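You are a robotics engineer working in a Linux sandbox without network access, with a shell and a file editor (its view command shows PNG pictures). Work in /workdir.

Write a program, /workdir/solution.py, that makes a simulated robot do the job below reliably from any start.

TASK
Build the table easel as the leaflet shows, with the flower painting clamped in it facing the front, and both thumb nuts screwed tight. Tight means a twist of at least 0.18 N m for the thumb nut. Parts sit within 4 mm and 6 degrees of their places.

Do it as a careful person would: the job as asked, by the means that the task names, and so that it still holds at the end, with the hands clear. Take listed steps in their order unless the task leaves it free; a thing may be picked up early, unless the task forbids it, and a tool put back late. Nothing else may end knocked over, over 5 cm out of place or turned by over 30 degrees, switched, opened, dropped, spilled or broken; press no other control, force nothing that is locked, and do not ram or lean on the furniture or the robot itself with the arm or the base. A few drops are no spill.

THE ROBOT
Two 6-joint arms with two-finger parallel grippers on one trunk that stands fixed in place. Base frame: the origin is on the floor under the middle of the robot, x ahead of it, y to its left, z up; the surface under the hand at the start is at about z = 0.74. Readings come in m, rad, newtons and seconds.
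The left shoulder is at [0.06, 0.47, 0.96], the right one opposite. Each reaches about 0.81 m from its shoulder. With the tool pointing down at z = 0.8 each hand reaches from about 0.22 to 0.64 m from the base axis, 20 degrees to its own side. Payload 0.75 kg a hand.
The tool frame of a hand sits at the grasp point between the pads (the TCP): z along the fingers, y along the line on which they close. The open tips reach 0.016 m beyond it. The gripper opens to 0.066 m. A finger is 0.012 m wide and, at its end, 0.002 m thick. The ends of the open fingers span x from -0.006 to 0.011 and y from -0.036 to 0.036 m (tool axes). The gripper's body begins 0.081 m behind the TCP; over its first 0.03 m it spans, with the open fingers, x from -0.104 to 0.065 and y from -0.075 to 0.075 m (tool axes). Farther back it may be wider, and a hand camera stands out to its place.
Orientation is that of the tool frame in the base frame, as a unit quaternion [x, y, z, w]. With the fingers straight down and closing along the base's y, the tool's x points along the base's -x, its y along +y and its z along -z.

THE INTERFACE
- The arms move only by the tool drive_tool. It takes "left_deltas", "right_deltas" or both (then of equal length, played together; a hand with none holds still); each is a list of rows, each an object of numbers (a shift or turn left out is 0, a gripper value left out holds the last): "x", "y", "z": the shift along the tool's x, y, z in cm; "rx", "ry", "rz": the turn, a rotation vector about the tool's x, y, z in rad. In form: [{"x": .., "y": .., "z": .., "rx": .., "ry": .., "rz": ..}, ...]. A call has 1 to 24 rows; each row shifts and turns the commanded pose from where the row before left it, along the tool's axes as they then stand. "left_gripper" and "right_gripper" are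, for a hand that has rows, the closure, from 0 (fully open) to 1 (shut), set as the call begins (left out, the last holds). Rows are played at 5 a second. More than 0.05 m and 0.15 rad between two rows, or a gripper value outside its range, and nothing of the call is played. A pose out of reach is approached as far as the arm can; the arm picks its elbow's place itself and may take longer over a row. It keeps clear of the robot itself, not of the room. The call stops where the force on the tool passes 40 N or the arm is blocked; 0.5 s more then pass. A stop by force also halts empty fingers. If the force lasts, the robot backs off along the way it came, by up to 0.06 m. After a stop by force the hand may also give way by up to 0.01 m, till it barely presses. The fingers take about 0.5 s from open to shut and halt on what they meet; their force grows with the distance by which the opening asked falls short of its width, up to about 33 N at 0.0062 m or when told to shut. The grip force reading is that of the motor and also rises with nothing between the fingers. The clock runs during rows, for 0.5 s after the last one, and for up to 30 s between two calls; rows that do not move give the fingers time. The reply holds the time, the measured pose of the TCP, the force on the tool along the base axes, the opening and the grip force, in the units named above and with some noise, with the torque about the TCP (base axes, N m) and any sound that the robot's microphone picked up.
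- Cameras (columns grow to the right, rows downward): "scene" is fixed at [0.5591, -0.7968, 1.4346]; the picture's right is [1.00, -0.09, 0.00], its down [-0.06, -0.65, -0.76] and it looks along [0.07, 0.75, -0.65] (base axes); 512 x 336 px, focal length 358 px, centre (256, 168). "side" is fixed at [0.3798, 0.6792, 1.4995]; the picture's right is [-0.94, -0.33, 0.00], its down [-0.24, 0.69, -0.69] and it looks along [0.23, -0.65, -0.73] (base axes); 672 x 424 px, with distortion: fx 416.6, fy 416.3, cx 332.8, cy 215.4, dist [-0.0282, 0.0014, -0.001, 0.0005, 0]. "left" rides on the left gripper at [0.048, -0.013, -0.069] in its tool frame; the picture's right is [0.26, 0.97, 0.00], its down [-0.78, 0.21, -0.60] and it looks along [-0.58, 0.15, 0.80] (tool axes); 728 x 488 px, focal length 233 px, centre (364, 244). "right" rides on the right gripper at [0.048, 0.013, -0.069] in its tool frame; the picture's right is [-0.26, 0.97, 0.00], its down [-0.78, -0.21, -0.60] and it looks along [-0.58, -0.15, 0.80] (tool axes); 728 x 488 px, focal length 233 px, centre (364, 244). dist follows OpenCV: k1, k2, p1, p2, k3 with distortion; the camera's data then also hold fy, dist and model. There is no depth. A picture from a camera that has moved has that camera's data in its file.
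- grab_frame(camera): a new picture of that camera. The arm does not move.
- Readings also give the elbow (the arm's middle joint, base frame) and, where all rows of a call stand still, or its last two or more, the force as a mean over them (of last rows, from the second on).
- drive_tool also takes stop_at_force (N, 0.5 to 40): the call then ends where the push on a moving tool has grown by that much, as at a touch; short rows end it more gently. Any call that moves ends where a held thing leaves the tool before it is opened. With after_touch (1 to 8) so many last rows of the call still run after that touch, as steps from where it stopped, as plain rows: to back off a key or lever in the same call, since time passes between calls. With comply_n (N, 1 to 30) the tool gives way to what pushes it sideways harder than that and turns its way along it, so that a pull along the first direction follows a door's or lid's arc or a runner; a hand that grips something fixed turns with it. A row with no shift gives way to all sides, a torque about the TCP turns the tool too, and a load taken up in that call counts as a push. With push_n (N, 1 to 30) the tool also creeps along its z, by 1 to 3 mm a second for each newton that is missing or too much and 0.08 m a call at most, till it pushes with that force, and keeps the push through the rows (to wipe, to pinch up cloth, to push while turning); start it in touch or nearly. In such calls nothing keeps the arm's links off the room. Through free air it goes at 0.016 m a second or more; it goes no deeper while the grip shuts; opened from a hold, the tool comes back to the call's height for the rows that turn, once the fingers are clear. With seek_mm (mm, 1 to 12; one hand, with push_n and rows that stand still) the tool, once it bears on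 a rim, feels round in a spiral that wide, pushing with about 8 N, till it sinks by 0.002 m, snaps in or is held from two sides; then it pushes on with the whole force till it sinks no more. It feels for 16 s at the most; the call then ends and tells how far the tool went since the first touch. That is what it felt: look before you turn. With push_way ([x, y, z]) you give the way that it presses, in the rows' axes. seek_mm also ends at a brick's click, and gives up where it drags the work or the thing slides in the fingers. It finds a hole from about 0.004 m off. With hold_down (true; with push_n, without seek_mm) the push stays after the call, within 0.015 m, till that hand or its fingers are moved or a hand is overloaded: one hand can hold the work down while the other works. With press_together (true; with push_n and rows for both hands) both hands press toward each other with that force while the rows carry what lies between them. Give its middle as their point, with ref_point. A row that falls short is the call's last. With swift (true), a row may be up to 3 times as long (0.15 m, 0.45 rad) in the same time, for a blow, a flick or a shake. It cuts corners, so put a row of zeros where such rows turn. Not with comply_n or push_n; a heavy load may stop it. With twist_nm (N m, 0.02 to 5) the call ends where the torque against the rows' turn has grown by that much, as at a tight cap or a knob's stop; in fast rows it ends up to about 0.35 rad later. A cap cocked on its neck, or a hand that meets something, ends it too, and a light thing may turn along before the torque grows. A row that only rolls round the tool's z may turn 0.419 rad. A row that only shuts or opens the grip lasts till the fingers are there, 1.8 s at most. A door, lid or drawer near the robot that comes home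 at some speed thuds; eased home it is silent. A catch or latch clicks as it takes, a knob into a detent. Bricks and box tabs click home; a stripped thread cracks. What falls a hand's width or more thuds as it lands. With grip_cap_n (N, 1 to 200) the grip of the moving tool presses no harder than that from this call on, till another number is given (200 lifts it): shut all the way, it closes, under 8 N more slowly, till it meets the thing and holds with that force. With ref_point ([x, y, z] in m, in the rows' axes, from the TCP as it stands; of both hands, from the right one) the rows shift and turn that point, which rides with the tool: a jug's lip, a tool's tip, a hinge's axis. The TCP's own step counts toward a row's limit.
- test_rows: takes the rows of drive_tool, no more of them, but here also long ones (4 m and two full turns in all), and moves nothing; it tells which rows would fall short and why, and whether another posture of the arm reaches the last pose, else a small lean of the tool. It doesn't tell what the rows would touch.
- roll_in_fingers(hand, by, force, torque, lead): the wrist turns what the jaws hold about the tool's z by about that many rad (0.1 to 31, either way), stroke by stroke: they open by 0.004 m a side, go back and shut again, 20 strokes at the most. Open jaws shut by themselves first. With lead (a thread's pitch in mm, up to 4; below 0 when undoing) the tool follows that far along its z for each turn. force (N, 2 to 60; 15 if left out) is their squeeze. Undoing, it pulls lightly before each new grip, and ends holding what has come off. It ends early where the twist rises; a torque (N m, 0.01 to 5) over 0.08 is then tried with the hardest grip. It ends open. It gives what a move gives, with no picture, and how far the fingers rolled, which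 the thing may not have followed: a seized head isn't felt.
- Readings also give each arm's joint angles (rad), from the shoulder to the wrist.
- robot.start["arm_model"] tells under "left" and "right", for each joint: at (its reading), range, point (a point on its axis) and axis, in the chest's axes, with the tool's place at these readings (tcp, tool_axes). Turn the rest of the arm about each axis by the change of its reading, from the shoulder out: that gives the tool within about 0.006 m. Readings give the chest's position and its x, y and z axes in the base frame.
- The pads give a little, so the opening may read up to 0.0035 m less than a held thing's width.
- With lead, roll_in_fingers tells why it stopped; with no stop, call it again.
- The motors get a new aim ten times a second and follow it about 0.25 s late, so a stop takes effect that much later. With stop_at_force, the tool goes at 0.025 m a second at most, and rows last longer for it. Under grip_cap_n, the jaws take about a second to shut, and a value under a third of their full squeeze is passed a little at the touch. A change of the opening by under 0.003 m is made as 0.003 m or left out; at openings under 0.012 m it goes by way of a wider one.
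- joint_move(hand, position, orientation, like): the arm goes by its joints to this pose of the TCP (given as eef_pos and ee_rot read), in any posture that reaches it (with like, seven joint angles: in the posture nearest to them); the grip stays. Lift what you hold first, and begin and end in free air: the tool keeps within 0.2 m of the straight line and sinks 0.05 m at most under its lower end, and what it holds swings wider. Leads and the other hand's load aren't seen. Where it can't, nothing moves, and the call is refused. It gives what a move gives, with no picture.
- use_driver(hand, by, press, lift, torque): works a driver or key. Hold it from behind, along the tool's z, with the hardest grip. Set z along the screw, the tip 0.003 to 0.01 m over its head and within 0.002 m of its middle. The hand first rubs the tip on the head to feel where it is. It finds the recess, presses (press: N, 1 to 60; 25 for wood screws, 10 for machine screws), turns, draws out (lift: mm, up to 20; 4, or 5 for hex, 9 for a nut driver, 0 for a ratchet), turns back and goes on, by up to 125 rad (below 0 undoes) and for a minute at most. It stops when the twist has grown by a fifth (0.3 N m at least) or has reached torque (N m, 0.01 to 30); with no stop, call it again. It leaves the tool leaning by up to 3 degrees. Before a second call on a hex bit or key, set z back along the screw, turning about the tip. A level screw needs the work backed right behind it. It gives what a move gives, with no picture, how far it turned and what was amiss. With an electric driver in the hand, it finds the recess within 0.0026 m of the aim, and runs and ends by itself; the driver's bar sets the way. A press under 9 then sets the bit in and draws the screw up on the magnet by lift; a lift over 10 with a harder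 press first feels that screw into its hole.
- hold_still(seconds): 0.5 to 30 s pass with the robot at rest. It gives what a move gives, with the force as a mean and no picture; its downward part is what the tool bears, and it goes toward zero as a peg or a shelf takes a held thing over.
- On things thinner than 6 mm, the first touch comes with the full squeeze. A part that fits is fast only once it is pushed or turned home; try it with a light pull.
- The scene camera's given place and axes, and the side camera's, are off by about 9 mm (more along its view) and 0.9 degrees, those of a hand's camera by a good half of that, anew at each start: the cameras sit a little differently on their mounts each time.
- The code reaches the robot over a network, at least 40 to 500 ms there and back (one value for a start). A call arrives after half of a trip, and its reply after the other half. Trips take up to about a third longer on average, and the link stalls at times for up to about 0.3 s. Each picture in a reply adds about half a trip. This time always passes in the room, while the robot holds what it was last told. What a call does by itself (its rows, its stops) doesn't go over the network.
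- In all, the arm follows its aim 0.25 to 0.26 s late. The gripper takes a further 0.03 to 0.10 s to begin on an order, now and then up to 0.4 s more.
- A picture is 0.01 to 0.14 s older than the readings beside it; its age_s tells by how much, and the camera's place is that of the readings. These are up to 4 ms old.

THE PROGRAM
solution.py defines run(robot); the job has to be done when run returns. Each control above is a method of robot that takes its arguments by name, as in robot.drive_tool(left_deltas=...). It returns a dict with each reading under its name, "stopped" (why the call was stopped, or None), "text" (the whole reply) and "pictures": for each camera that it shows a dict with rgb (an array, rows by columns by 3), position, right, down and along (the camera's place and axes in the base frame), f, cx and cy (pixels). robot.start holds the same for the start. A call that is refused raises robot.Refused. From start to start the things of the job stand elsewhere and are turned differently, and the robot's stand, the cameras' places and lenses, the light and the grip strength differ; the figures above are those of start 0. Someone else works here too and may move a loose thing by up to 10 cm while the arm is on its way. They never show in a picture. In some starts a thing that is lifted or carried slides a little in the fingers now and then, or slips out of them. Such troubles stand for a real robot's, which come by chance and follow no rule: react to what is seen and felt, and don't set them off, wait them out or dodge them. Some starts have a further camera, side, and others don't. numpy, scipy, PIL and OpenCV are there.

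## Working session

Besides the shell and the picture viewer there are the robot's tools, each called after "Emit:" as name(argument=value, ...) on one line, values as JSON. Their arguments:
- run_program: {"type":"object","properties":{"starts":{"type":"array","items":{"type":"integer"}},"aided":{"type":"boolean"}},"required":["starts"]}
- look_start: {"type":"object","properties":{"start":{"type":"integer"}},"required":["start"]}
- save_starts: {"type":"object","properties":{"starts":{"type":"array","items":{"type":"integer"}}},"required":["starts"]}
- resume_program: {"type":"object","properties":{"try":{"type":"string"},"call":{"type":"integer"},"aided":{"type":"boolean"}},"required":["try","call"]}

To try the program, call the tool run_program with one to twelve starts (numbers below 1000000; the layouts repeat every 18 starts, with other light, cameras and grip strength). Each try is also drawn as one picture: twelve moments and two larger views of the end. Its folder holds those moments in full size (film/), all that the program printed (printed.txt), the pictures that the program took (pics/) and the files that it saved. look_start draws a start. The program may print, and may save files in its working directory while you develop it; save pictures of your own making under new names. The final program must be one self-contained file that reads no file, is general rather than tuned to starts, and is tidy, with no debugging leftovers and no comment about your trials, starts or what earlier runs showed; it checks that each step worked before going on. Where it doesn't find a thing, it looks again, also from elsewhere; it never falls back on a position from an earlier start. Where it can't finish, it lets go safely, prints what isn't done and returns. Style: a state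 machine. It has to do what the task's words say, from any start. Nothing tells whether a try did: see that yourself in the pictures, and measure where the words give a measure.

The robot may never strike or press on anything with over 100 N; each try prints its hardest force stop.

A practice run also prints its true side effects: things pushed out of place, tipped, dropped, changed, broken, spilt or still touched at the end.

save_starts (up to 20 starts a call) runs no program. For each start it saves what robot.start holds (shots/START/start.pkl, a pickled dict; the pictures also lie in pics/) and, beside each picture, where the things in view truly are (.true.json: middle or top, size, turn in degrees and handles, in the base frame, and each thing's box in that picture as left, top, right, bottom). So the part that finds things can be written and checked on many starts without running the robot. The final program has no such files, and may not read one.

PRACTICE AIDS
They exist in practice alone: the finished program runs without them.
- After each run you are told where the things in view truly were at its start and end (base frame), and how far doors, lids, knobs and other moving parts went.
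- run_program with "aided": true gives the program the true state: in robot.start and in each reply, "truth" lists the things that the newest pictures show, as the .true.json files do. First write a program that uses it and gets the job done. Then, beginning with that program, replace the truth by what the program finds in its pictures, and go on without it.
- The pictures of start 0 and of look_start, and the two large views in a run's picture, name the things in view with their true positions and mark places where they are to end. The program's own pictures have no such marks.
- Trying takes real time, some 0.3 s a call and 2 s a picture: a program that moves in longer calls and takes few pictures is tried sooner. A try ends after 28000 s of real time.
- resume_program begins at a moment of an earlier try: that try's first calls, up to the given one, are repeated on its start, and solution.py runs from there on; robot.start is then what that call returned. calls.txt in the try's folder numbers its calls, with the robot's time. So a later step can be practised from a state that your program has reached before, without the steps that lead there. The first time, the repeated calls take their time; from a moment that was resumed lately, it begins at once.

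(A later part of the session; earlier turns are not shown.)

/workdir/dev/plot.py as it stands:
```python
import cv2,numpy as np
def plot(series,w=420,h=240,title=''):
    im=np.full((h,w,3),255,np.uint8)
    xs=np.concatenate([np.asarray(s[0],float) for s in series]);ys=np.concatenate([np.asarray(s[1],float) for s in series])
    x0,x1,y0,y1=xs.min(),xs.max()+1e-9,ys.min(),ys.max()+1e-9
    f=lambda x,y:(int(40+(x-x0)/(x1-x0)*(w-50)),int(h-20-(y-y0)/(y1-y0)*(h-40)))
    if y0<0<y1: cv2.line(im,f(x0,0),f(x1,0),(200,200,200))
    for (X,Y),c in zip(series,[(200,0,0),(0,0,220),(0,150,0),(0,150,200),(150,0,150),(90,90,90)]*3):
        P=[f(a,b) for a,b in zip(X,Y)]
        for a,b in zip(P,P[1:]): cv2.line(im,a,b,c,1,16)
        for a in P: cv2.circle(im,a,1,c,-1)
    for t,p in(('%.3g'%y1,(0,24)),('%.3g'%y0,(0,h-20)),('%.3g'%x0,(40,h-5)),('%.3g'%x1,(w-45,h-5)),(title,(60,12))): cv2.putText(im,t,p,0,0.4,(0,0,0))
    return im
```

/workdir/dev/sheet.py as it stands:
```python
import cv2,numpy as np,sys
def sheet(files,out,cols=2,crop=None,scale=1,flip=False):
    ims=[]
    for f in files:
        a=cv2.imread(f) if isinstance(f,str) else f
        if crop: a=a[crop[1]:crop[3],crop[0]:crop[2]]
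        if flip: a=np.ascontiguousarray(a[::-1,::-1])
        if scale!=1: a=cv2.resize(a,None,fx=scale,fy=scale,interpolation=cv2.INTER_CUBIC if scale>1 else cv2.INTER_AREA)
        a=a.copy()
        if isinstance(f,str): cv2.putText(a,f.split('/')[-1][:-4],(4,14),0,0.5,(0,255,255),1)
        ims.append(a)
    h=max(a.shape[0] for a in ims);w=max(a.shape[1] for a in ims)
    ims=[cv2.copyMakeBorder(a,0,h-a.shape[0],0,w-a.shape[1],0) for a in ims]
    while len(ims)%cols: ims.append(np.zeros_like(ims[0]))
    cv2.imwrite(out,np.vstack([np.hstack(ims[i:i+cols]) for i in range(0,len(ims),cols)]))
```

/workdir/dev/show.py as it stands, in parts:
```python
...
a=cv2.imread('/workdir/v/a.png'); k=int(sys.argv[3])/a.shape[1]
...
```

```bash
cd /workdir && cat src/d_vision.py src/g_search.py
```

```text
# ---------------------------------------------------------------- pictures

TABLE_Z = 0.74
MIX = np.array([[1 / 3, 1 / 3, 1 / 3], [0.9, 0, -0.9], [0.6, -1.2, 0.6]], np.float32)
UNITS = np.array([MM] * 3 + [DEG] * 3)


def camera_pose(picture):
    axes = np.column_stack([picture['right'], picture['down'], picture['along']])
    return pose(picture['position'], Rotation.from_matrix(axes).as_matrix())


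class View:
    """A picture with its camera's pose T (x right, y down, z along) and what rides in front of that camera."""

    def __init__(self, picture, T, gain):
        self.rgb, self.T, self.gain = picture['rgb'], T, gain
        self.f, self.centre = picture['f'], np.array([picture['cx'] - 0.5, picture['cy'] - 0.5])
        self.size = np.array(self.rgb.shape[1::-1])
        self.riders, self.others = [], []

    def colours(self):
        return self.rgb.astype(np.float32) * self.gain.astype(np.float32)

    @cached_property
    def image(self):
        return cv2.transform(self.colours(), MIX)

    def grippers(self):
        return [Body(b.name, b.shape, self.T @ b.T) for b in self.riders] + self.others

    def project(self, points):
        c = apply(inv(self.T), points)
        return c[..., :2] / np.maximum(c[..., 2:], 1e-4) * self.f + self.centre, c[..., 2]

    def rays(self, pixels):
        return unit(np.c_[(pixels - self.centre) / self.f, np.ones(len(pixels))]) @ self.T[:3, :3].T

    def inside(self, pixels, margin=3):
        return np.all((pixels > margin) & (pixels < self.size - 1 - margin), axis=-1)


def sample(image, pixels):
    p = pixels.astype(np.float32)
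    return cv2.remap(image, p[..., 0], p[..., 1], cv2.INTER_LINEAR, borderMode=cv2.BORDER_REPLICATE)


def cast(bodies, origin, rays):
    """Cast rays at bodies and the table: distance, expected colour, material, number of the body."""
    down = rays[:, 2] < -1e-3
    far = np.where(down, (TABLE_Z - 4 * MM - origin[2]) / np.where(down, rays[:, 2], -1), np.inf)
    material, up = np.where(far < 0.6, TABLE, UNKNOWN), np.ones(len(rays))
    which = np.full(len(rays), -1)
    for number, body in enumerate(bodies):
        t, n, m = body.shape.cast(apply(inv(body.T), origin), rays @ body.T[:3, :3])
        hit = t < far
        far[hit], material[hit], up[hit], which[hit] = t[hit], m[hit], n[hit] @ body.T[2, :3], number
    shade = np.interp(up, [-1, 0, 1], [0.35, 0.6, 1.0])
    return far, (COLOURS[material] * shade[:, None]) @ MIX.T, material, which


class Outline:
    """Points on the edges of one body that should show in a view, with the change of colour across them."""

    def __init__(self, view, body, world, spacing=3.0, most=200, clear=1.6):
        shape, eye, bodies = body.shape, view.T[:3, 3], world + view.grippers()
        places = apply(body.T, shape.points)
        pixel, depth = view.project(places)
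        along = view.project(apply(body.T, shape.points + shape.steps))[0] - pixel
        facing = np.einsum('nij,nj->ni', shape.normals, apply(inv(body.T), eye) - shape.points) > 0
        keep = (depth > 0.02) & view.inside(pixel) & np.where(shape.smooth, facing.sum(1) == 1, facing.any(1))
        run = np.cumsum(np.linalg.norm(along, axis=1) * keep)
        i = np.flatnonzero(keep & (np.diff(np.floor(run / max(spacing, run[-1] / (4 * most))), prepend=0) > 0))
        i = i[cast(bodies, eye, view.rays(pixel[i]))[0] > np.linalg.norm(places[i] - eye, axis=1) - 0.7 * MM]
        normal = unit(along[i]) @ np.array([[0, 1], [-1, 0]])
        beside = pixel[i] + np.array([-clear, -0.15, 0.15, clear])[:, None, None] * normal
        _, colour, material, _ = cast(bodies, eye, view.rays(beside.reshape(-1, 2)))
        colour, material = colour.reshape(4, -1, 3), material.reshape(4, -1)
        change = colour[2] - colour[1]
        stray = np.linalg.norm(colour[0] - colour[1], axis=1) + np.linalg.norm(colour[3] - colour[2], axis=1)
        size = np.linalg.norm(change, axis=1)
        vague = np.isin(material[1:3], (TABLE, UNKNOWN, STEEL)).any(0) & np.isin(material[1:3], (WOOD, RED)).any(0)
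        change[vague, 0] *= 0.3
        good = np.flatnonzero((size > 22) & (stray < 0.7 * size))
        good = good[np.unique(np.linspace(0, len(good) - 1, min(most, len(good))).astype(int))]
        self.view, self.body, self.points = view, body, shape.points[i[good]]
        self.normal, self.change = normal[good], change[good]

    def __len__(self):
        return len(self.points)

    def match(self, reach):
        """Look up to reach pixels across each edge for it; sets target and strength."""
        pixel = self.view.project(apply(self.body.T, self.points))[0]
        offsets = np.arange(-np.ceil(reach) - 2, np.ceil(reach) + 2.1, 0.5)
        along = self.normal @ np.array([[0, 1], [-1, 0]])
        line = pixel[:, None] + offsets[:, None] * self.normal[:, None]
        profile = sum(sample(self.view.image, line + k * along[:, None]) for k in (-1, 0, 1)) / 3
        slope = (profile[:, 4:] - profile[:, :-4] + profile[:, 3:-1] - profile[:, 1:-3]) / 1.5
        offsets = offsets[2:-2]
        size = np.linalg.norm(self.change, axis=1)
        response = np.einsum('nkc,nc->nk', slope, self.change / size[:, None])
        peak = (response[:, 1:-1] >= response[:, :-2]) & (response[:, 1:-1] > response[:, 2:])
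        fair = response[:, 1:-1] > 0.45 * np.linalg.norm(slope[:, 1:-1], axis=2)
        worth = np.minimum(response[:, 1:-1], 0.7 * size[:, None]) * np.exp(-0.7 * (offsets[1:-1] / reach) ** 2)
        worth = worth * (peak & fair)
        k, rows = worth.argmax(1) + 1, np.arange(len(pixel))
        a, b, c = (response[rows, k + d] for d in (-1, 0, 1))
        offset = offsets[k] + 0.25 * np.clip((a - c) / np.minimum(a - 2 * b + c, -1e-6), -1, 1)
        self.target = pixel + offset[:, None] * self.normal
        self.strength = np.clip(b / 25, 0.3, 1) * ((worth.max(1) > 0) & (b > np.maximum(6, 0.1 * size)))

    def misfit(self):
        """Distances from the targets in pixels, the points, and the distances' slopes by the points' places."""
        places = apply(self.body.T, self.points)
        c = apply(inv(self.view.T), places)
        z = np.maximum(c[:, 2:], 1e-3)
        r = np.sum((c[:, :2] / z * self.view.f + self.view.centre - self.target) * self.normal, axis=1)
        g = np.c_[self.normal, -np.sum(self.normal * c[:, :2], axis=1) / z[:, 0]] * self.view.f / z
        return r, places, g @ self.view.T[:3, :3].T


class Slack:
    """Bodies or views that may move as one, by about sigma (mm, degrees) along and about the axes of a frame.

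    The anchor is where the first of them is expected; without one, that is where it stands.
    """

    def __init__(self, members, sigma, frame=None, anchor=None):
        self.members, self.sigma = members, np.repeat(sigma, 6 // len(sigma)) * UNITS
        frame = members[0].T if frame is None else frame
        self.frame = frame if anchor is None else anchor @ inv(members[0].T) @ frame
        self.x = gap(inv(self.frame) @ frame, np.eye(4))

    def now(self):
        return self.frame @ pose(self.x[:3], rot(self.x[3:]))

    def move(self, x):
        before, self.x = inv(self.now()), x
        step = self.now() @ before
        for member in self.members:
            member.T = tidy(step @ member.T)

    def slopes(self, places, gradients):
        axes = self.frame[:3, :3]
        return np.c_[gradients @ axes, np.cross(places - apply(self.frame, self.x[:3]), gradients) @ axes]


def fit(views, bodies, slacks, world, reaches=(7, 5, 3, 2)):
    """Use the slack till the bodies' edges lie on the pictures' edges. Gives each body's (share found, points)."""
    prior = np.concatenate([s.sigma for s in slacks]) ** -2.0
    for reach in reaches:
        outlines = [o for o in (Outline(v, b, world) for v in views for b in bodies) if len(o) > 2]
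        for o in outlines:
            o.match(reach)
        for _ in range(4):
            x = np.concatenate([s.x for s in slacks])
            H, g = np.diag(prior), prior * x
            for o in outlines:
                r, places, gradients = o.misfit()
                sides = [(o.body in s.members) - (o.view in s.members) for s in slacks]
                J = np.hstack([side * s.slopes(places, gradients) if side else np.zeros((len(r), 6))
                               for side, s in zip(sides, slacks)])
                weighted = J.T * (o.strength / (1 + (r / (0.25 * reach)) ** 2))
                H, g = H + weighted @ J, g + weighted @ r
            for s, new in zip(slacks, (x - np.linalg.solve(H, g)).reshape(-1, 6)):
                s.move(new)
    spread = np.linalg.inv(H)
    for k, s in enumerate(slacks):
        s.spread = spread[6 * k:6 * k + 6, 6 * k:6 * k + 6]
    hits = {b: np.concatenate([[]] + [(np.abs(o.misfit()[0]) < 1) & (o.strength > 0) for o in outlines if o.body is b])
            for b in bodies}
    return {b: (h.sum() / (len(h) + 3), len(h)) for b, h in hits.items()}


def hunt(views, slack, world, blurs=(4.0, 2.5, 1.5), tries=1500):
    """A wide random search within the slack for the place where the edges show best."""
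    dice, spread = np.random.default_rng(0), 1.0
    for blur in blurs:
        outlines = [o for o in (Outline(v, b, world, 5.0, 50) for v in views for b in slack.members) if len(o) > 2]
        xs = slack.x + dice.normal(size=(tries, 6)) * slack.sigma * spread * np.linspace(0, 1.3, tries)[:, None] ** 0.4
        turns, score = Rotation.from_rotvec(xs[:, 3:]).as_matrix(), np.zeros(tries)
        for o in outlines:
            local = apply(inv(slack.now()) @ o.body.T, o.points)
            pixels = o.view.project(apply(slack.frame, local @ turns.transpose(0, 2, 1) + xs[:, None, :3]))[0]
            image, step = cv2.GaussianBlur(o.view.image, (0, 0), blur), o.normal * blur
            response = np.sum((sample(image, pixels + step) - sample(image, pixels - step)) * o.change, axis=2)
            score += np.clip(response / (0.45 * np.sum(o.change ** 2, axis=1)), -0.3, 1).sum(1)
        count = sum(map(len, outlines))
        slack.move(xs[np.argmax(score / (count + 1) - 0.004 * np.sum((xs / slack.sigma) ** 2, axis=1))])
        spread *= 0.4
    return score.max() / (count + 5)


# ---------------------------------------------------------------- finding things

CELL = 2.5 * MM
AREA = np.stack(np.meshgrid(np.arange(0.25, 0.85, CELL), np.arange(-0.65, 0.65, CELL), indexing='ij'), axis=-1)


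def ramp(x, zero, one):
    return np.clip((x - zero) / (one - zero), 0, 1)


def likeness(colours, material):
    """From 0 to 1: how much each colour looks like a material."""
    r, g, b = np.moveaxis(colours + 1, -1, 0)
    light, warm, red = (r + g + b) / 3, (r - b) / (r + b), (r - g) / (r + g)
    grey = ramp(np.abs(warm), 0.15, 0.08) * ramp(np.abs(red), 0.12, 0.06)
    brown = ramp(warm, 0.08, 0.16) * ramp(red, 0.3, 0.24) * ramp(red, 0.0, 0.04)
    if material == WOOD:
        return brown * ramp(light, 62, 85)
    if material == BOARD:
        return brown * (0.6 + 0.4 * ramp(light, 110, 80))
    if material == RED:
        return ramp(red, 0.25, 0.38)
    if material == KNOB:
        return grey * ramp(light, 110, 78)
    return ramp(warm, 0.2, 0.13) * ramp(light, 125, 150)


def cover(view, solids, grow=3):
    """A mask of the pixels that (pose, solid) pairs take up."""
    mask = np.zeros(view.rgb.shape[:2], np.uint8)
    for T, solid in solids:
        pixels, depth = view.project(apply(T, solid.corners))
        if depth.min() > 0:
            cv2.fillConvexPoly(mask, cv2.convexHull(np.clip(pixels, -2e4, 2e4).round().astype(np.int32)), 1)
    return cv2.dilate(mask, np.ones((grow, grow), np.uint8)) > 0


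def plan_view(views, material, z, bodies):
    """Over the table at height z: above 0 where the views agree on a material, as far as no known body hides it."""
    total, count = np.zeros(AREA.shape[:2]), np.zeros(AREA.shape[:2])
    for view in views:
        free = ~cover(view, [(b.T, s) for b in bodies + view.grippers() for s in b.shape.solids
                             if material == BOARD or s.material != BOARD])
        vote = free * (2.3 * likeness(view.colours(), material) - 1.3)
        pixels, depth = view.project(np.dstack([AREA, np.full(AREA.shape[:2], z)]))
        weight = view.inside(pixels) * (depth > 0.03) / (0.02 + depth ** 2)
        seen = sample(np.dstack([vote, 0.15 + 0.85 * free]).astype(np.float32), pixels)
        total, count = total + weight * seen[..., 0], count + weight * seen[..., 1]
    return np.clip(total / (count + 1), -1, 1).astype(np.float32)


def footprint(half, yaw, rim):
    """For the cells about a turned rectangle's middle, how far each lies beyond its sides."""
    steps = np.arange(-int(norm(half + rim) / CELL), int(norm(half + rim) / CELL) + 1) * CELL
    return np.abs(np.stack(np.meshgrid(steps, steps, indexing='ij'), axis=-1) @ about(2, yaw)[:2, :2]) - half


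def around(points, margin):
    """A mask of the table's cells within a margin of some points' hull."""
    a = np.arange(12) * np.pi / 6
    walls = ConvexHull(np.vstack(np.atleast_2d(points)[:, None, :2] + margin * np.c_[np.cos(a), np.sin(a)])).equations
    return (AREA @ walls[:, :2].T + walls[:, 2]).max(-1) < 0


def guesses(part, rest, views, world, area):
    """Places (xy, turn) in an area at which the part's footprint fills a patch of its colour, the likeliest first."""
    own = np.vstack([apply(rest, s.corners) for s in part.shape.solids if s.material == part.material])
    lowest, half = apply(rest, part.shape.corners)[:, 2].min(), np.ptp(own, axis=0)[:2] / 2
    offset = (apply(rest, (part.shape.low + part.shape.high) / 2) - (own.min(0) + own.max(0)) / 2)[:2]
    height = 6 * MM + max((own[:, 2].min() + 2 * own[:, 2].max()) / 3, own[:, 2].max() - 10 * MM) - lowest
    heights = [8 * MM] if part.material == BOARD else [height, height / 2] if height > 60 * MM else [height]
    others = [p for p in world.known() if p is not part]
    plan = np.min([plan_view(views, part.material, TABLE_Z + h, others) for h in heights], axis=0)
    rim = np.clip(0.6 * half.min(), 5 * MM, 12 * MM)
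    yaws = np.arange(0, np.pi, 4 * DEG) if half.max() > 20 * MM else [0]
    scores = []
    for yaw in yaws:
        out = footprint(half, yaw, rim)
        inside, ring = out.max(-1) <= 0, (out.max(-1) > CELL) & (out.max(-1) < rim + CELL)
        ends = ring & (out[..., half.argmax()] > CELL)
        full, beyond = (cv2.filter2D(plan, -1, kernel.astype(np.float32), borderType=cv2.BORDER_CONSTANT) for kernel in
                        (inside / inside.sum(), 0.5 * ring / ring.sum() + 0.15 * ends / max(ends.sum(), 1)))
        scores.append(np.where(full > 0.05, full - beyond, -1))
    score, which = np.where(area, np.max(scores, axis=0), -1), np.argmax(scores, axis=0)
    upright_round = len(yaws) == 1 and abs(rest[2, 2]) > 0.9
    turns = [0] if upright_round else np.arange(8) * np.pi / 4 if len(yaws) == 1 else np.arange(part.halves) * np.pi
    places = []
    for _ in range(3 if len(turns) > 2 else 8):
        cell = np.unravel_index(score.argmax(), score.shape)
        if score[cell] < 0.25:
            break
        places += [(AREA[cell] + about(2, yaw)[:2, :2] @ offset, about(2, yaw) @ rest[:3, :3])
                   for yaw in yaws[which[cell]] + np.array(turns)]
        score[np.linalg.norm(AREA - AREA[cell], axis=-1) < max(25 * MM, 0.3 * half.max())] = -1
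    return places


def jitter(views, exact=0):
    """The slack that the arms' readings leave to the cameras; the first few views are taken as exact."""
    return [Slack([view], (0.6, 0.12)) for view in views[exact:]]


def refit(part, views, world, sigma, wide=False, exact=0):
    """Fit one part, within sigma along and about the room's axes. Gives the share of its edges that was found."""
    poses, bodies = [v.T for v in views], world.known()
    if wide:
        hunt(views, Slack([part], sigma, pose(part.middle())), bodies)
    share, points = fit(views, [part], [Slack([part], sigma, pose(part.middle()))] + jitter(views, exact), bodies)[part]
    for view, T in zip(views, poses):
        view.T = T
    return share


def filled(part, views, world):
    """How much the part's faces, where they should show, have its colour."""
    values = []
    for view in views:
        own = np.vstack([s.corners for s in part.shape.solids if s.material == part.material])
        mix = np.random.default_rng(0).dirichlet(np.full(len(own), 1.5 / len(own)), 150)
        pixels, depth = view.project(apply(part.T, mix @ own * 0.85 + own.mean(0) * 0.15))
        pixels, bodies = pixels[view.inside(pixels) & (depth > 0.02)], world.known() + view.grippers()
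        _, _, material, which = cast(bodies, view.T[:3, 3], view.rays(pixels))
        pixels = pixels[(which == bodies.index(part)) & (material == part.material)].round().astype(int)
        values.extend(likeness(view.rgb[pixels[:, 1], pixels[:, 0]] * view.gain, part.material))
    return np.sum(values) / (len(values) + 3)


def spilt(part, views, world):
    """From 0 to 1: how far the patch of colour that the part lies in reaches beyond it and its like."""
    values = []
    for view in views:
        own = cover(view, [(part.T, s) for s in part.shape.solids], 1)
        known = cover(view, [(b.T, s) for b in world.known() for s in b.shape.solids if s.material == part.material], 7)
        patches = cv2.connectedComponents((likeness(view.colours(), part.material) > 0.5).astype(np.uint8))[1]
        beyond = np.isin(patches, patches[own & (patches > 0)]) & ~known
        values.append(min(beyond.sum() / (own.sum() + 1), 1))
    return np.mean(values)


def judge(part, views, world, sigma=(5, 5, 3, 3, 3, 4)):
    """Fit a part that is about in place in the nearest views. Gives from 0 to 1 how well it then matches them."""
    close = list(islice((v for v in sorted(views, key=lambda v: norm(v.T[:3, 3] - part.middle()))
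                         if shown(v, part, world) > 0.5), 3))
    if not close:
        return 0.0
    share = refit(part, close, world, sigma, wide=True) * min(1, 0.3 + filled(part, close, world))
    if part.material == RED and share > 0.3:
        share *= 1 - 0.7 * spilt(part, close, world)
    return 0.0 if part not in world.boards and world.overlaps(part) else share


def search(part, views, world, area, hint=None, least=0.45):
    """Look for a part in some views and set its pose, None if it is not there. Says whether it was found."""
    results = [(0.0, 0.0, None)]

    def weigh(odd, *sigma):
        results.append((judge(part, views, world, *sigma) - odd, odd, part.T))
        results.sort(key=lambda r: -r[0])

    if hint is not None:
        part.T = hint
        weigh(-0.35 if part in world.boards else -0.05, (3, 3, 2, 2, 2, 2))
    for rest in part.rests:
        part.T = None
        for xy, R in guesses(part, rest, views, world, area) if results[0][0] < 0.8 else ():
            if results[0][0] < 0.88:
                world.lay(part, xy, R)
                weigh(0.15 * (part in world.nuts and rest is not part.rests[0]))
    for worth, odd, part.T in results[:2] if results[0][0] < 0.88 else ():
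        if part.T is not None and part not in world.boards:
            weigh(odd + 0.05, (4, 4, 3, 12, 12, 4))
    part.worth = results[0][0]  # dev
    part.T = results[0][2] if results[0][0] > least else None
    return part.T is not None


def blind_spot(views, area):
    """The place in an area of the table that the views have shown least from nearby."""
    count = np.zeros(area.shape)
    for view in views:
        free = ~cover(view, [(b.T, s) for b in view.grippers() for s in b.shape.solids], 15)
        pixels, depth = view.project(np.dstack([AREA, np.full(area.shape, TABLE_Z + 0.02)]))
        count += view.inside(pixels, 30) * (depth > 0.03) * ramp(depth, 0.4, 0.2) * sample(free.astype(np.uint8), pixels)
    gaps = cv2.GaussianBlur(area * np.exp(-0.7 * count), (0, 0), 0.03 / CELL) * area
    return np.r_[AREA[np.unravel_index(gaps.argmax(), gaps.shape)], TABLE_Z + 0.02]


def painted(painting, face, views, world):
    """Whether the painting's front (-1) or back (1) bears a picture; None if the views do not show that face."""
    grid, colours = np.mgrid[-60:61:6, 25:100:5].reshape(2, -1).T, np.zeros((0, 3))
    points = apply(painting.T, np.c_[np.full(len(grid), 7.5 * face), grid] * MM)
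    for view in views:
        pixels, depth = view.project(points)
        sight = points - view.T[:3, 3]
        far = cast(world.known() + view.grippers(), view.T[:3, 3], unit(sight))[0]
        seen = view.inside(pixels) & (depth > 0.03) & (far > np.linalg.norm(sight, axis=1) - 1 * MM)
        pixels = pixels[seen & (unit(sight) @ painting.T[:3, 0] * face < -0.25)].round().astype(int)
        colours = np.vstack([colours, view.rgb[pixels[:, 1], pixels[:, 0]] * view.gain])
    if len(colours) < 100:
        return None
    hues = colours / (colours.mean(1, keepdims=True) + 1)
    log('painted', np.mean(np.linalg.norm(hues - np.median(hues, axis=0), axis=1) > 0.15))  # dev
    return bool(np.mean(np.linalg.norm(hues - np.median(hues, axis=0), axis=1) > 0.15) > 0.04)


def shown(view, part, world):
    """The share of a part that is in a view and not hidden by other things."""
    points = apply(part.T, part.shape.hull[::len(part.shape.hull) // 40 + 1])
    pixels, depth = view.project(points)
    sight = points - view.T[:3, 3]
    far = cast([b for b in world.known() + view.grippers() if b is not part], view.T[:3, 3], unit(sight))[0]
    return np.mean((depth > 0.03) & view.inside(pixels, 8) & (far > np.linalg.norm(sight, axis=1) - 8 * MM))


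# ---------------------------------------------------------------- calibration

def white_balance(views):
    """Gains that turn the table, the commonest dull colour on it, into a middle grey."""
    points = np.c_[AREA[60:200:3, 60:-60:3].reshape(-1, 2)]
    points, colours = np.c_[points, np.full(len(points), TABLE_Z)], []
    for view in views:
        pixels, depth = view.project(points)
        pixels = pixels[view.inside(pixels) & (depth > 0.05)].round().astype(int)
        colours.extend(view.rgb[pixels[:, 1], pixels[:, 0]].astype(float) + 1)
    colours = np.array(colours)
    colours = colours[colours.mean(1) > 0.55 * np.percentile(colours.mean(1), 75)]
    warm = colours[:, 0] / colours[:, 2]
    return 120 / np.median(colours[warm <= np.percentile(warm, 50)], axis=0)


def fit_mount(arm, views):
    """The camera's pose on the hand and its spread, from the fingers, which stay dark in every picture."""
    view, aloft = copy(views[0]), pose(3 * Z)
    view.__dict__.pop('image', None)
    grey = np.max([v.colours().mean(2) for v in views], axis=0)
    view.rgb, view.gain = np.dstack([np.minimum(grey, 135)] * 3), np.ones(3)
    view.T, view.riders, view.others = aloft @ arm.given_mount, [], []
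    fingers = arm.gripper(aloft)[:2]
    slack = Slack(fingers, (6, 0.7), view.T)
    hunt([view], slack, fingers, blurs=(14, 8, 4, 2))
    shares = fit([view], fingers, [slack], fingers, (12, 8, 5, 3, 2))
    if min(share for share, _ in shares.values()) < 0.6:
        raise Trouble(f'the {arm.side} camera does not show its fingers clearly')
    return inv(fingers[0].T @ pose(Y * arm.opening / 2)) @ view.T, slack.spread


def calibrate(arms, mounts, sightings, base):
    """Joint offsets, camera mounts and the base's pose from sightings (view, camera in the base's frame, spread)."""
    rest = base.T

    def unpack(x):
        for k, arm in enumerate(arms):
            own = x[3 + 12 * k:15 + 12 * k]
            arm.offset, arm.mount = own[:6], mounts[arm][0] @ pose(own[6:9], rot(own[9:]))
        base.T = nudged(rest, np.array([x[0], x[1], 0, 0, 0, x[2]]))

    def weights(spread, floor):
        return np.linalg.inv(np.linalg.cholesky(spread + np.diag(np.repeat(floor, 3) * UNITS) ** 2))

    def errors(x):
        unpack(x)
        out = []
        for k, arm in enumerate(arms):
            out += [arm.offset / (np.array([1.5, 0.5, 0.5, 2.5, 1.5, 1.5]) * DEG),
                    weights(mounts[arm][1], (0.1, 0.02)) @ x[9 + 12 * k:15 + 12 * k]]
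        for view, seen, spread in sightings:
            T = view.arm.chain.tool(view.reading + view.arm.offset) @ view.arm.mount
            out.append(weights(spread, (0.5, 0.1)) @ gap(inv(base.T @ seen) @ T, np.eye(4)))
        return np.concatenate(out)

    start = np.r_[np.zeros(3), np.concatenate([np.r_[arm.offset, np.zeros(6)] for arm in arms])]
    result = least_squares(errors, start, loss='soft_l1', f_scale=2, x_scale=0.01)
    return np.linalg.norm(errors(result.x)[24:].reshape(-1, 6), axis=1)
```

```bash
cd /workdir && grep -v "^\[[0-9]*\]   in" runs/038_start2/log.txt | cut -c1-200 | tail -32; grep "   in" runs/038_start2/log.txt | cut -c1-120 | tail -22; echo; grep -n -i "carry\|plan\|twist" runs/027_start2/log.txt | head -8 | cut -c1-200; cat dev/last.sh dev/show.py dev/off.py
```

```text
[94] == spot0 t=291
[98] spot upright 0.9 [ 0.5 -0.3 -0.1] 0.06
[99] == choose0 t=300
[99] plan upright right 0.63 inf 0 [  0.   0. 130.] [ 0.1  1.  -0.1  1.  -0.1  0.   0.  -0.1 -1. ]
[99] == take0 t=300
[102] reach upright 0.96 [-0.3  2.9 -0.5] [ 0.2  2.6 -2.9 -0.3  0.9 -0.2]
[104] reach upright 0.95 [0.4 0.4 0. ] [-0.  -0.2  0.3  0.2  0.2 -0. ]
[107] at grasp [-0.1 -0.3  0.5 -0.2  0.1  0.1]
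[108] shut 20.9 32.1
[110] hold [0.92] 162 [-0.2  0.4 -0.1  0.   0.   0.2]
[111] == carry0 t=323
[112] glance 1 [0. 0. 0.]
[112] carry 0.21 1 [  60.1   57.5   54.2 -107.4   37.2  -63.6]
[118] == align0 t=347
[120] see [ 0.8  0.8 60.2 -0.3  0.1  1.4] ba70/263 up73/323 20.9
[128] see [ 0.   0.2 48.9  0.3 -0.3  0.2] ba71/263 up73/342 20.9
[130] see [ 0.2  0.4 47.4  0.3 -0.4  0.3] ba69/260 up72/346 20.9
[136] see [-0.3 -0.2 51.9  0.1  0.3  0. ] ba70/261 up75/341 20.9
[137] == enter0 t=365
[146] see [ 0.  -0.4 37.1 -0.  -0.2 -0.4] ba71/262 up76/324 20.9
[146] == insert0 t=375
[156] see [ 0.  -0.5 26.8 -0.4  0.5  0. ] ba72/266 up80/348 20.9
[158] TROUBLE the upright sticks 27 mm short of its place
[158] == recover0 t=389
[159] TROUBLE the base is not to be seen
[159] == recover0 t=392
[159] == set_down0 t=392
[159] TROUBLE there is no place to put the upright down
[159] == recover0 t=392
[159] == set_down0 t=392
[159] TROUBLE there is no place to put the upright down
[159] END recover setbacks 4 t=392 cpu 31
[138]   in 49.1 [ 0.6 -1.  51.4 -0.  -0.1 -0.2] [0.4 0.6 0.6]
[139]   in 48.8 [-0.5 -0.5 47.5 -0.1  0.3  0. ] [-1.4  0.8  0.4]
[140]   in 45.5 [-1.2 -0.1 44.2 -0.1  0.5  0. ] [-0.1 -0.5 -0.1]
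[141]   in 42.2 [ 1.1  0.3 42.3  0.1 -0.4  0.2] [-3.6 -5.3  0.8]
[142]   in 40.3 [ 0.1 -0.9 39.6 -0.4  0.   0.1] [-1.4 -3.4  0.8]
[143]   in 37.6 [ 0.5 -0.6 38.7 -0.1 -0.2  0. ] [ 0.2 -0.8  1.5]
[144]   in 34.7 [ 0.5 -0.7 37.6  0.  -0.4 -0.2] [-2.4 -4.3  3. ]
[147]   in 34.1 [ 0.4 -0.4 33.8  0.1 -0.2  0.2] [0.6 2.1 1.7]
[148]   in 28.8 [ 0.1 -0.6 31.8  0.2 -0.  -0. ] [-1.9 -4.8  1. ]
[149]   in 24.8 [ 0.8 -0.1 27.  -0.  -0.2 -0.2] [-3.5 -4.3  1.4]
[150]   in 21.0 [ 1.3  0.  26.9 -0.1 -0.4 -0.2] [-2.9 -5.4  5.3]
[151]   in 18.9 [ 1.9 -0.  27.  -0.1 -0.6 -0.3] [-2.8 -3.9  5. ]
[152]   in 17.0 [ 3.2  0.2 26.7 -0.  -0.9 -0.3] [-2.6 -4.   5.8]
[153]   in 14.7 [ 3.4  0.1 26.6 -0.1 -0.9 -0.2] [-3.  -5.4  7.1]
[154]   in 14.6 [ 3.7  0.1 26.7 -0.1 -1.  -0.2] [-4.3 -5.8  7.5]
[157]   in 14.8 [ 3.4 -0.1 26.8 -0.2 -1.1 -0.3] [-1.2 -3.   4.6]

28:[89] plan upright right 0.5 [  0.   0. 130.] [-0.1 -1.  -0.3 -1.   0.1 -0.   0.   0.3 -1. ]
35:[100] == STATE carry0
36:[100] carry 0.3 0 [ 58.6  56.7  50.  -87.6  32.4 -83.2]
67:[155] plan upright right 0.5 [  0.   0. 130.] [-0.  -0.8 -0.6 -1.   0.1 -0.   0.1  0.6 -0.8]
74:[166] == STATE carry1
75:[166] carry 0.16 1 [  46.1   45.6   57.   -34.2   31.6 -136.3]
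115:[229] plan stop pin right 1.7 [ 0.  0. 27.] [ 0.2  1.   0.2  1.  -0.2 -0.   0.   0.2 -1. ]
122:[244] == STATE carry2
cd /workdir; d=$(ls -d runs/${1}* | tail -1); echo $d; grep -v "${2:-XXXX}" $d/log.txt | cut -c1-190 | sed 's/  */ /g'; ls $d | cut -d@ -f1 | grep cp_ | tr '\n' ' '
"""show.py run cols width n1 n2 .. : contact sheet of the snaps with those call numbers -> v/a.png"""
import sys,glob,cv2; sys.path.insert(0,'/workdir/dev')
from sheet import sheet
d=sorted(glob.glob(f'/workdir/runs/{sys.argv[1]}*'))[-1]
fs=[f for n in sys.argv[4:] for f in sorted(glob.glob(f'{d}/{int(n):04d}_*.jpg'))]
sheet(fs,'/workdir/v/a.png',int(sys.argv[2]))
a=cv2.imread('/workdir/v/a.png'); k=int(sys.argv[3])/a.shape[1]
if k<1: cv2.imwrite('/workdir/v/a.png',cv2.resize(a,None,fx=k,fy=k,interpolation=cv2.INTER_AREA))
"""Offline: load src + harness; replies(run) ; replay(run, checkpoint)"""
import sys,pickle,glob,json,time,os
sys.path.insert(0,'/workdir/dev')
from sheet import sheet
from plot import plot
OFFLINE=True
for _f in sorted(glob.glob('/workdir/src/*.py'))+['/workdir/dev/harness.py','/workdir/dev/draw.py']:
    exec(compile(open(_f).read(),_f,'exec'),globals())
def rundir(run): return sorted(glob.glob(f'/workdir/runs/*{run}'))[-1]
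def replies(run):
    out={}
    with open(rundir(run)+'/replies.pkl','rb') as f:
        while True:
            try: n,name,kw,r=pickle.load(f)
            except (EOFError,pickle.UnpicklingError): return out
            out[n]=(name,kw,r)
def decode(r):
    r=dict(r)
    if r.get('pictures'): r['pictures']={c:dict(p,rgb=cv2.imdecode(p['rgb'],1)) for c,p in r['pictures'].items()}
    return r
class Done(BaseException): pass
class Fake:
    class Refused(Exception): pass
    def __init__(s,run,n=None,until=None):
        s.R=replies(run);s.n=min(s.R) if n is None else n;s.start=decode(s.R[min(s.R)][2]);s.until=until or max(s.R)
    def __getattr__(s,name):
        def call(**kw):
            s.n+=1
            if s.n>s.until: raise Done(f'end {s.n}')
            if s.R[s.n][0]!=name: raise Done(f'diverged at {s.n}: {name} vs {s.R[s.n][0]}')
            return decode(s.R[s.n][2])
        return call
def load_cp(run,name,until=None):
    p=sorted(glob.glob(rundir(run)+f'/cp_*{name}*.pkl'))[-1];n=int(os.path.basename(p)[3:7])
    Spy(Fake(run,n,until),n);return restore(p)
def truth_of(start):
    T={}
    for f in glob.glob(f'/workdir/shots/{start%18}/pics/*.true.json'):
        for t in json.load(open(f))['things']: T[(t['name'],tuple(t['centre']))]=t
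    return list(T.values())
```

```bash
cd /workdir && sed -n 28,112p runs/027_start2/log.txt | cut -c1-130 | sed 's/  */ /g'; ls runs/027_start2 | head -70 | tr '\n' ' '; ls runs/038_start2 | cut -d@ -f1 | tr '\n' ' '
```

```text
[89] plan upright right 0.5 [ 0. 0. 130.] [-0.1 -1. -0.3 -1. 0.1 -0. 0. 0.3 -1. ]
[89] == STATE take0
[92] reach upright 0.98 [-0.2 -1.7 0.6] [ 0.2 -1.8 0.4 -0.1 -0.2 -0.2]
[94] reach upright 0.98 [ 0. 0. -0.] [-0.2 0.3 -0.3 -0.1 0. -0.2]
[96] at grasp [ 0.1 -0.5 -0.5 -0.4 0. -0.1]
[97] shut 20.9 31.9
[99] hold 0.92 156 [0.2 0.3 0. 0.4 0.1 0. ]
[100] == STATE carry0
[100] carry 0.3 0 [ 58.6 56.7 50. -87.6 32.4 -83.2]
[107] == STATE align0
[109] see [ 0.7 -0.1 60. -0.1 0.4 -0.5] ba78/275 up80/218 20.9
[112] see [-1.2 0.4 45.9 -0.1 -0.2 0.4] ba77/269 up79/234 20.9
[117] see [-0.6 -1.1 48.4 -0.1 -0.2 -0.2] ba78/273 up75/232 20.9
[119] see [-0.5 -1. 48.6 -0.1 -0.2 -0.3] ba78/273 up76/232 20.9
[120] == STATE enter0
[121] in 46.6 [-0.3 0.4 48.2 -0. 0. -0.1] [-2.9 -5.2 -0.1]
[122] in 46.2 [ 1.1 0.5 47.4 0.4 -0.3 -0. ] [0.1 0.8 1.2]
[123] in 45.4 [-0.6 -1.5 44.6 -0.3 0.2 -0. ] [-2.5 -5.4 1. ]
[126] see [ 0.1 0.5 47.7 -0.2 0. 0.2] ba77/274 up74/229 20.9
[127] in 45.7 [-1.6 -0.7 42.3 -0.1 0.1 -0. ] [0. 1.4 0.5]
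[128] in 40.3 [-0.6 -1.3 39.8 -0.1 0.2 0.1] [-2.9 -4.9 1.2]
[129] in 37.8 [ 0. -0.4 37.6 -0.1 0.1 -0. ] [-2.9 -4.9 1.2]
[131] see [ 0.1 -0.7 39. -0.1 0. 0.2] ba77/274 up83/213 20.9
[132] == STATE insert0
[133] in 36.0 [ 0.3 -0.6 35.9 -0.2 0.1 0.1] [-2.8 -5. 0.2]
[134] in 32.9 [ 0.5 -0.4 33.2 0.1 0. -0.1] [0. 0.4 1.1]
[135] in 30.2 [-0.1 -0.8 27. -0.1 0.3 0. ] [-1.4 -3.6 2. ]
[136] in 24.0 [-0.1 -0.5 21.1 -0. 0.3 0. ] [-1.5 -2.4 1.4]
[137] in 18.1 [-0.2 -0.5 16.4 -0. 0.3 0. ] [-2. -1.9 0.8]
[138] in 13.4 [ 0.1 -0.5 11.6 -0.1 0.2 -0. ] [-0.9 -3. 1.9]
[139] in 8.6 [-0.3 -0.6 8. -0.1 0.2 -0. ] [-1.2 -2.4 2.4]
[140] in 5.0 [ 0.1 -0.3 4.5 -0.2 0.2 -0.1] [-4.8 -5.8 2. ]
[141] in 1.5 [ 1.2 -0.1 3.2 -0. -0. 0. ] [1. 1. 0.8]
[142] in -1.8 [ 1.3 0.3 0.8 0.1 -0.1 0.2] [0.6 0. 1.1]
[143] in -3.5 [ 1.7 0.1 0.2 0.1 -0.2 0.2] [-0.1 -0.5 2.8]
[146] see [-0. -0.6 1.5 -0.4 0.5 0.4] ba78/266 up82/214 20.9
[147] == STATE release0
[151] see [ 0. -0.1 0. 0.1 0.1 0.4] ba82/305 up83/255 29.0
[155] == STATE choose1
[155] plan upright right 0.5 [ 0. 0. 130.] [-0. -0.8 -0.6 -1. 0.1 -0. 0.1 0.6 -0.8]
[155] == STATE take1
[159] reach upright 0.98 [-0.4 -0.9 0.7] [-2.1 -1.1 -0.3 0.2 0.4 -0.1]
[161] reach upright 0.92 [-0.4 -0.4 0.4] [-0. -1.2 0.2 -0.1 -0.7 -0.4]
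[162] at grasp [-0.2 0. 0.6 -0.1 -0.1 0.1]
[163] shut 20.9 32.1
[165] hold 0.93 134 [-0.2 -0.2 0.4 0.6 -0.2 -0.3]
[166] == STATE carry1
[166] carry 0.16 1 [ 46.1 45.6 57. -34.2 31.6 -136.3]
[172] == STATE align1
[174] see [ 0.5 -2.3 57.3 -0.1 -0.2 -1. ] ba88/269 up67/149 up77/233 20.9
[177] see [ 1.2 -1. 50. -0.3 0. -0.2] ba88/268 up75/134 up76/236 20.9
[180] see [-0.6 -0.5 49.2 -0.3 0.4 -0.3] ba89/266 up75/134 up75/239 20.9
[181] == STATE enter1
[182] in 47.2 [ 0.8 1.1 48.6 0. 0.1 -0.2] [ 3.4 3.6 -0.9]
[183] in 46.6 [-0.8 -1.2 44.2 -0.1 0.2 -0.2] [ 2.7 3.6 -1.6]
[186] see [-1. -0.9 48.8 -0.1 0.5 -0.1] ba91/265 up76/136 up74/240 20.9
[187] in 46.8 [-0.4 -0.2 46.9 0.1 0.2 0. ] [ 3.3 4.9 -2.1]
[188] in 44.9 [-0.5 -0.3 42.7 -0. -0.1 0.3] [1.4 2.3 2.9]
[189] in 40.7 [-0. -0.2 44.1 0.1 -0.1 -0.1] [-0.1 -1. 0.6]
[190] in 42.1 [ 0.3 0.5 44.1 0. -0.2 -0.1] [-3.2 -3.4 0.2]
[191] in 41.1 [ 0.7 2.3 42.7 0.2 -0.3 0.4] [1. 2.8 4. ]
[194] see [-3.1 -0.6 46.2 -0.1 1. 0.2] ba89/262 up76/139 up75/251 20.9
[195] in 44.2 [ 0.1 1. 43.9 0.1 0.1 -0.2] [0.9 0.4 1.3]
[196] in 41.9 [-0.1 -0.5 43.5 0.1 0.2 -0.1] [-0.5 -0.5 -0.5]
[197] in 41.5 [ 0.9 -0.7 40.4 -0.1 0.1 -0.1] [-1.2 -1.9 0.2]
[198] in 37.4 [ 0.8 -0.5 40.6 -0.2 0.1 0.1] [ 3.1 2.4 -1.9]
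[199] in 36.6 [ 0.8 -0.4 40.6 -0.2 0.1 0. ] [ 2.5 3.4 -1. ]
[200] in 34.6 [ 2.7 -0.9 39.1 -0.2 -0.3 0.3] [-1.4 -2.8 4.9]
[201] in 31.1 [ 2.2 -0.9 33.7 -0.1 -0.3 0.4] [1.6 0.4 1. ]
[203] see [ 0.7 -1.7 35.3 -0.6 0.2 0.3] ba87/263 up74/136 up81/237 20.9
[204] == STATE insert1
[205] in 32.3 [-0.4 -1.8 30.8 -0.3 0.1 0. ] [ 4.9 4.5 -0.8]
[206] in 27.8 [-0.4 -1.6 27.7 -0.1 -0.1 0. ] [ 1.9 -1. 0.9]
[207] in 24.7 [ 0.3 -1.4 25.7 0.1 -0.1 -0.4] [-0.4 -3.1 1.1]
[208] in 22.7 [ 0. -1.5 24. -0.1 -0. 0.3] [2.1 0.9 0.8]
[209] in 21.0 [ 0.2 -1.3 22.9 0.1 0.1 -0. ] [-2. -3.3 0.5]
[210] in 17.9 [ 1. -1.4 19.4 -0.1 -0.1 -0.1] [ 0.7 -1.1 0.8]
[211] in 14.4 [ 0.8 -1.4 15.7 -0.1 -0.1 -0.1] [1.4 1. 1.6]
[212] in 10.7 [ 0.6 -1.6 13.2 -0.1 -0.1 -0.1] [ 2. -0.1 1.6]
[213] in 8.2 [ 0.4 -1.5 9.5 -0.2 0. 0.1] [0.7 0. 1.2]
[214] in 4.5 [ 0.5 -1.5 4.9 -0. 0.1 -0.1] [1.4 0. 0.5]
[215] in -0.1 [ 0.7 -1.7 2.7 -0.1 -0.2 -0.2] [ 0.3 -0.6 2.5]
[216] in -3.5 [ 1. -1.8 -0.3 -0.2 -0.2 -0.1] [-0.1 -2.2 5.1]
[219] see [ 1.1 -2. 0.1 -0.2 -0.3 0.1] ba89/265 up69/133 up80/226 20.9
[220] == STATE release1
0067_reach.jpg 0072_reach.jpg 0092_reach.jpg 0094_reach.jpg 0099_hold.jpg 0109_see.jpg 0112_see.jpg 0117_see.jpg 0119_see.jpg 0126_see.jpg 0131_see.jpg 0146_see.jpg 0151_see.jpg 0159_reach.jpg 0161_reach.jpg 0165_hold.jpg 0174_see.jpg 0177_see.jpg 0180_see.jpg 0186_see.jpg 0194_see.jpg 0203_see.jpg 0219_see.jpg 0224_see.jpg 0232_reach.jpg 0235_reach.jpg 0243_hold.jpg 0255_see.jpg 0260_see.jpg 0268_see.jpg 0274_see.jpg 0280_see.jpg 0286_see.jpg 0294_see.jpg 0299_see.jpg 0303_see.jpg 0306_see.jpg 0311_see.jpg 0321_reach.jpg 0324_reach.jpg 0328_hold.jpg 0338_see.jpg 0342_see.jpg 0353_see.jpg 0365_see.jpg 0370_see.jpg 0374_see.jpg 0378_see.jpg 0383_see.jpg calls.txt cp_0062_draw_base0@1952_3840_3892_10426_3793_-3936_10411.pkl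 cp_0089_choose0@2861_3834_3870_10420_3813_-3940_10437.pkl cp_0089_take0@2861_3834_3870_10420_3813_-3940_10437.pkl cp_0100_carry0@3061_3834_3875_10421_5489_-2257_8013.pkl cp_0107_align0@3287_5291_1707_8173_5296_1030_9396.pkl cp_0120_enter0@3399_5294_1703_8176_5278_1013_9305.pkl cp_0132_insert0@3517_5294_1700_8175_5287_1024_9191.pkl cp_0147_release0@3682_5295_1696_8173_5295_1038_8812.pkl cp_0155_choose1@3905_3847_3915_10434_3816_-3935_10424.pkl cp_0155_take1@3905_3847_3915_10434_3816_-3935_10424.pkl cp_0166_carry1@4107_3850_3917_10440_6082_-2324_7980.pkl cp_0172_align1@4347_4852_232_8124_5840_-73_9403.pkl cp_0181_enter1@4420_4858_229_8127_5829_-48_9329.pkl cp_0204_insert1@4658_4868_230_8126_5839_-52_9174.pkl cp_0220_release1@4838_4870_232_8123_5838_-60_8827.pkl cp_0229_choose2@5135_3845_3892_10421_3813_-3933_10428.pkl cp_0229_take2@5135_3845_3892_10421_3813_-3933_10428.pkl cp_0244_carry2@5418_3844_3897_10428_4397_-3546_8148.pkl cp_0253_align2@5783_4741_1515_8389_4845_807_8215.pkl cp_0269_enter2@5956_4733_1520_8384_4909_835_8199.pkl 0067_reach.jpg 0071_reach.jpg 0098_spot.jpg 0102_reach.jpg 0104_reach.jpg 0120_see.jpg 0128_see.jpg 0130_see.jpg 0136_see.jpg 0146_see.jpg 0156_see.jpg calls.txt cp_0062_choose0 cp_0094_choose0 cp_0099_choose0 cp_0111_carry0 cp_0137_enter0 cp_0158_recover0 cp_0159_recover0 cp_0159_set_down0 film film.png log.txt pics printed.txt replies.pkl solution.py 
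```

```bash
cd /workdir && python dev/show.py 038_start2 1 1400 98 120 && python -c "
import cv2;print(cv2.imread('/workdir/v/a.png').shape)"
```

```text
(1400, 1400, 3)
```

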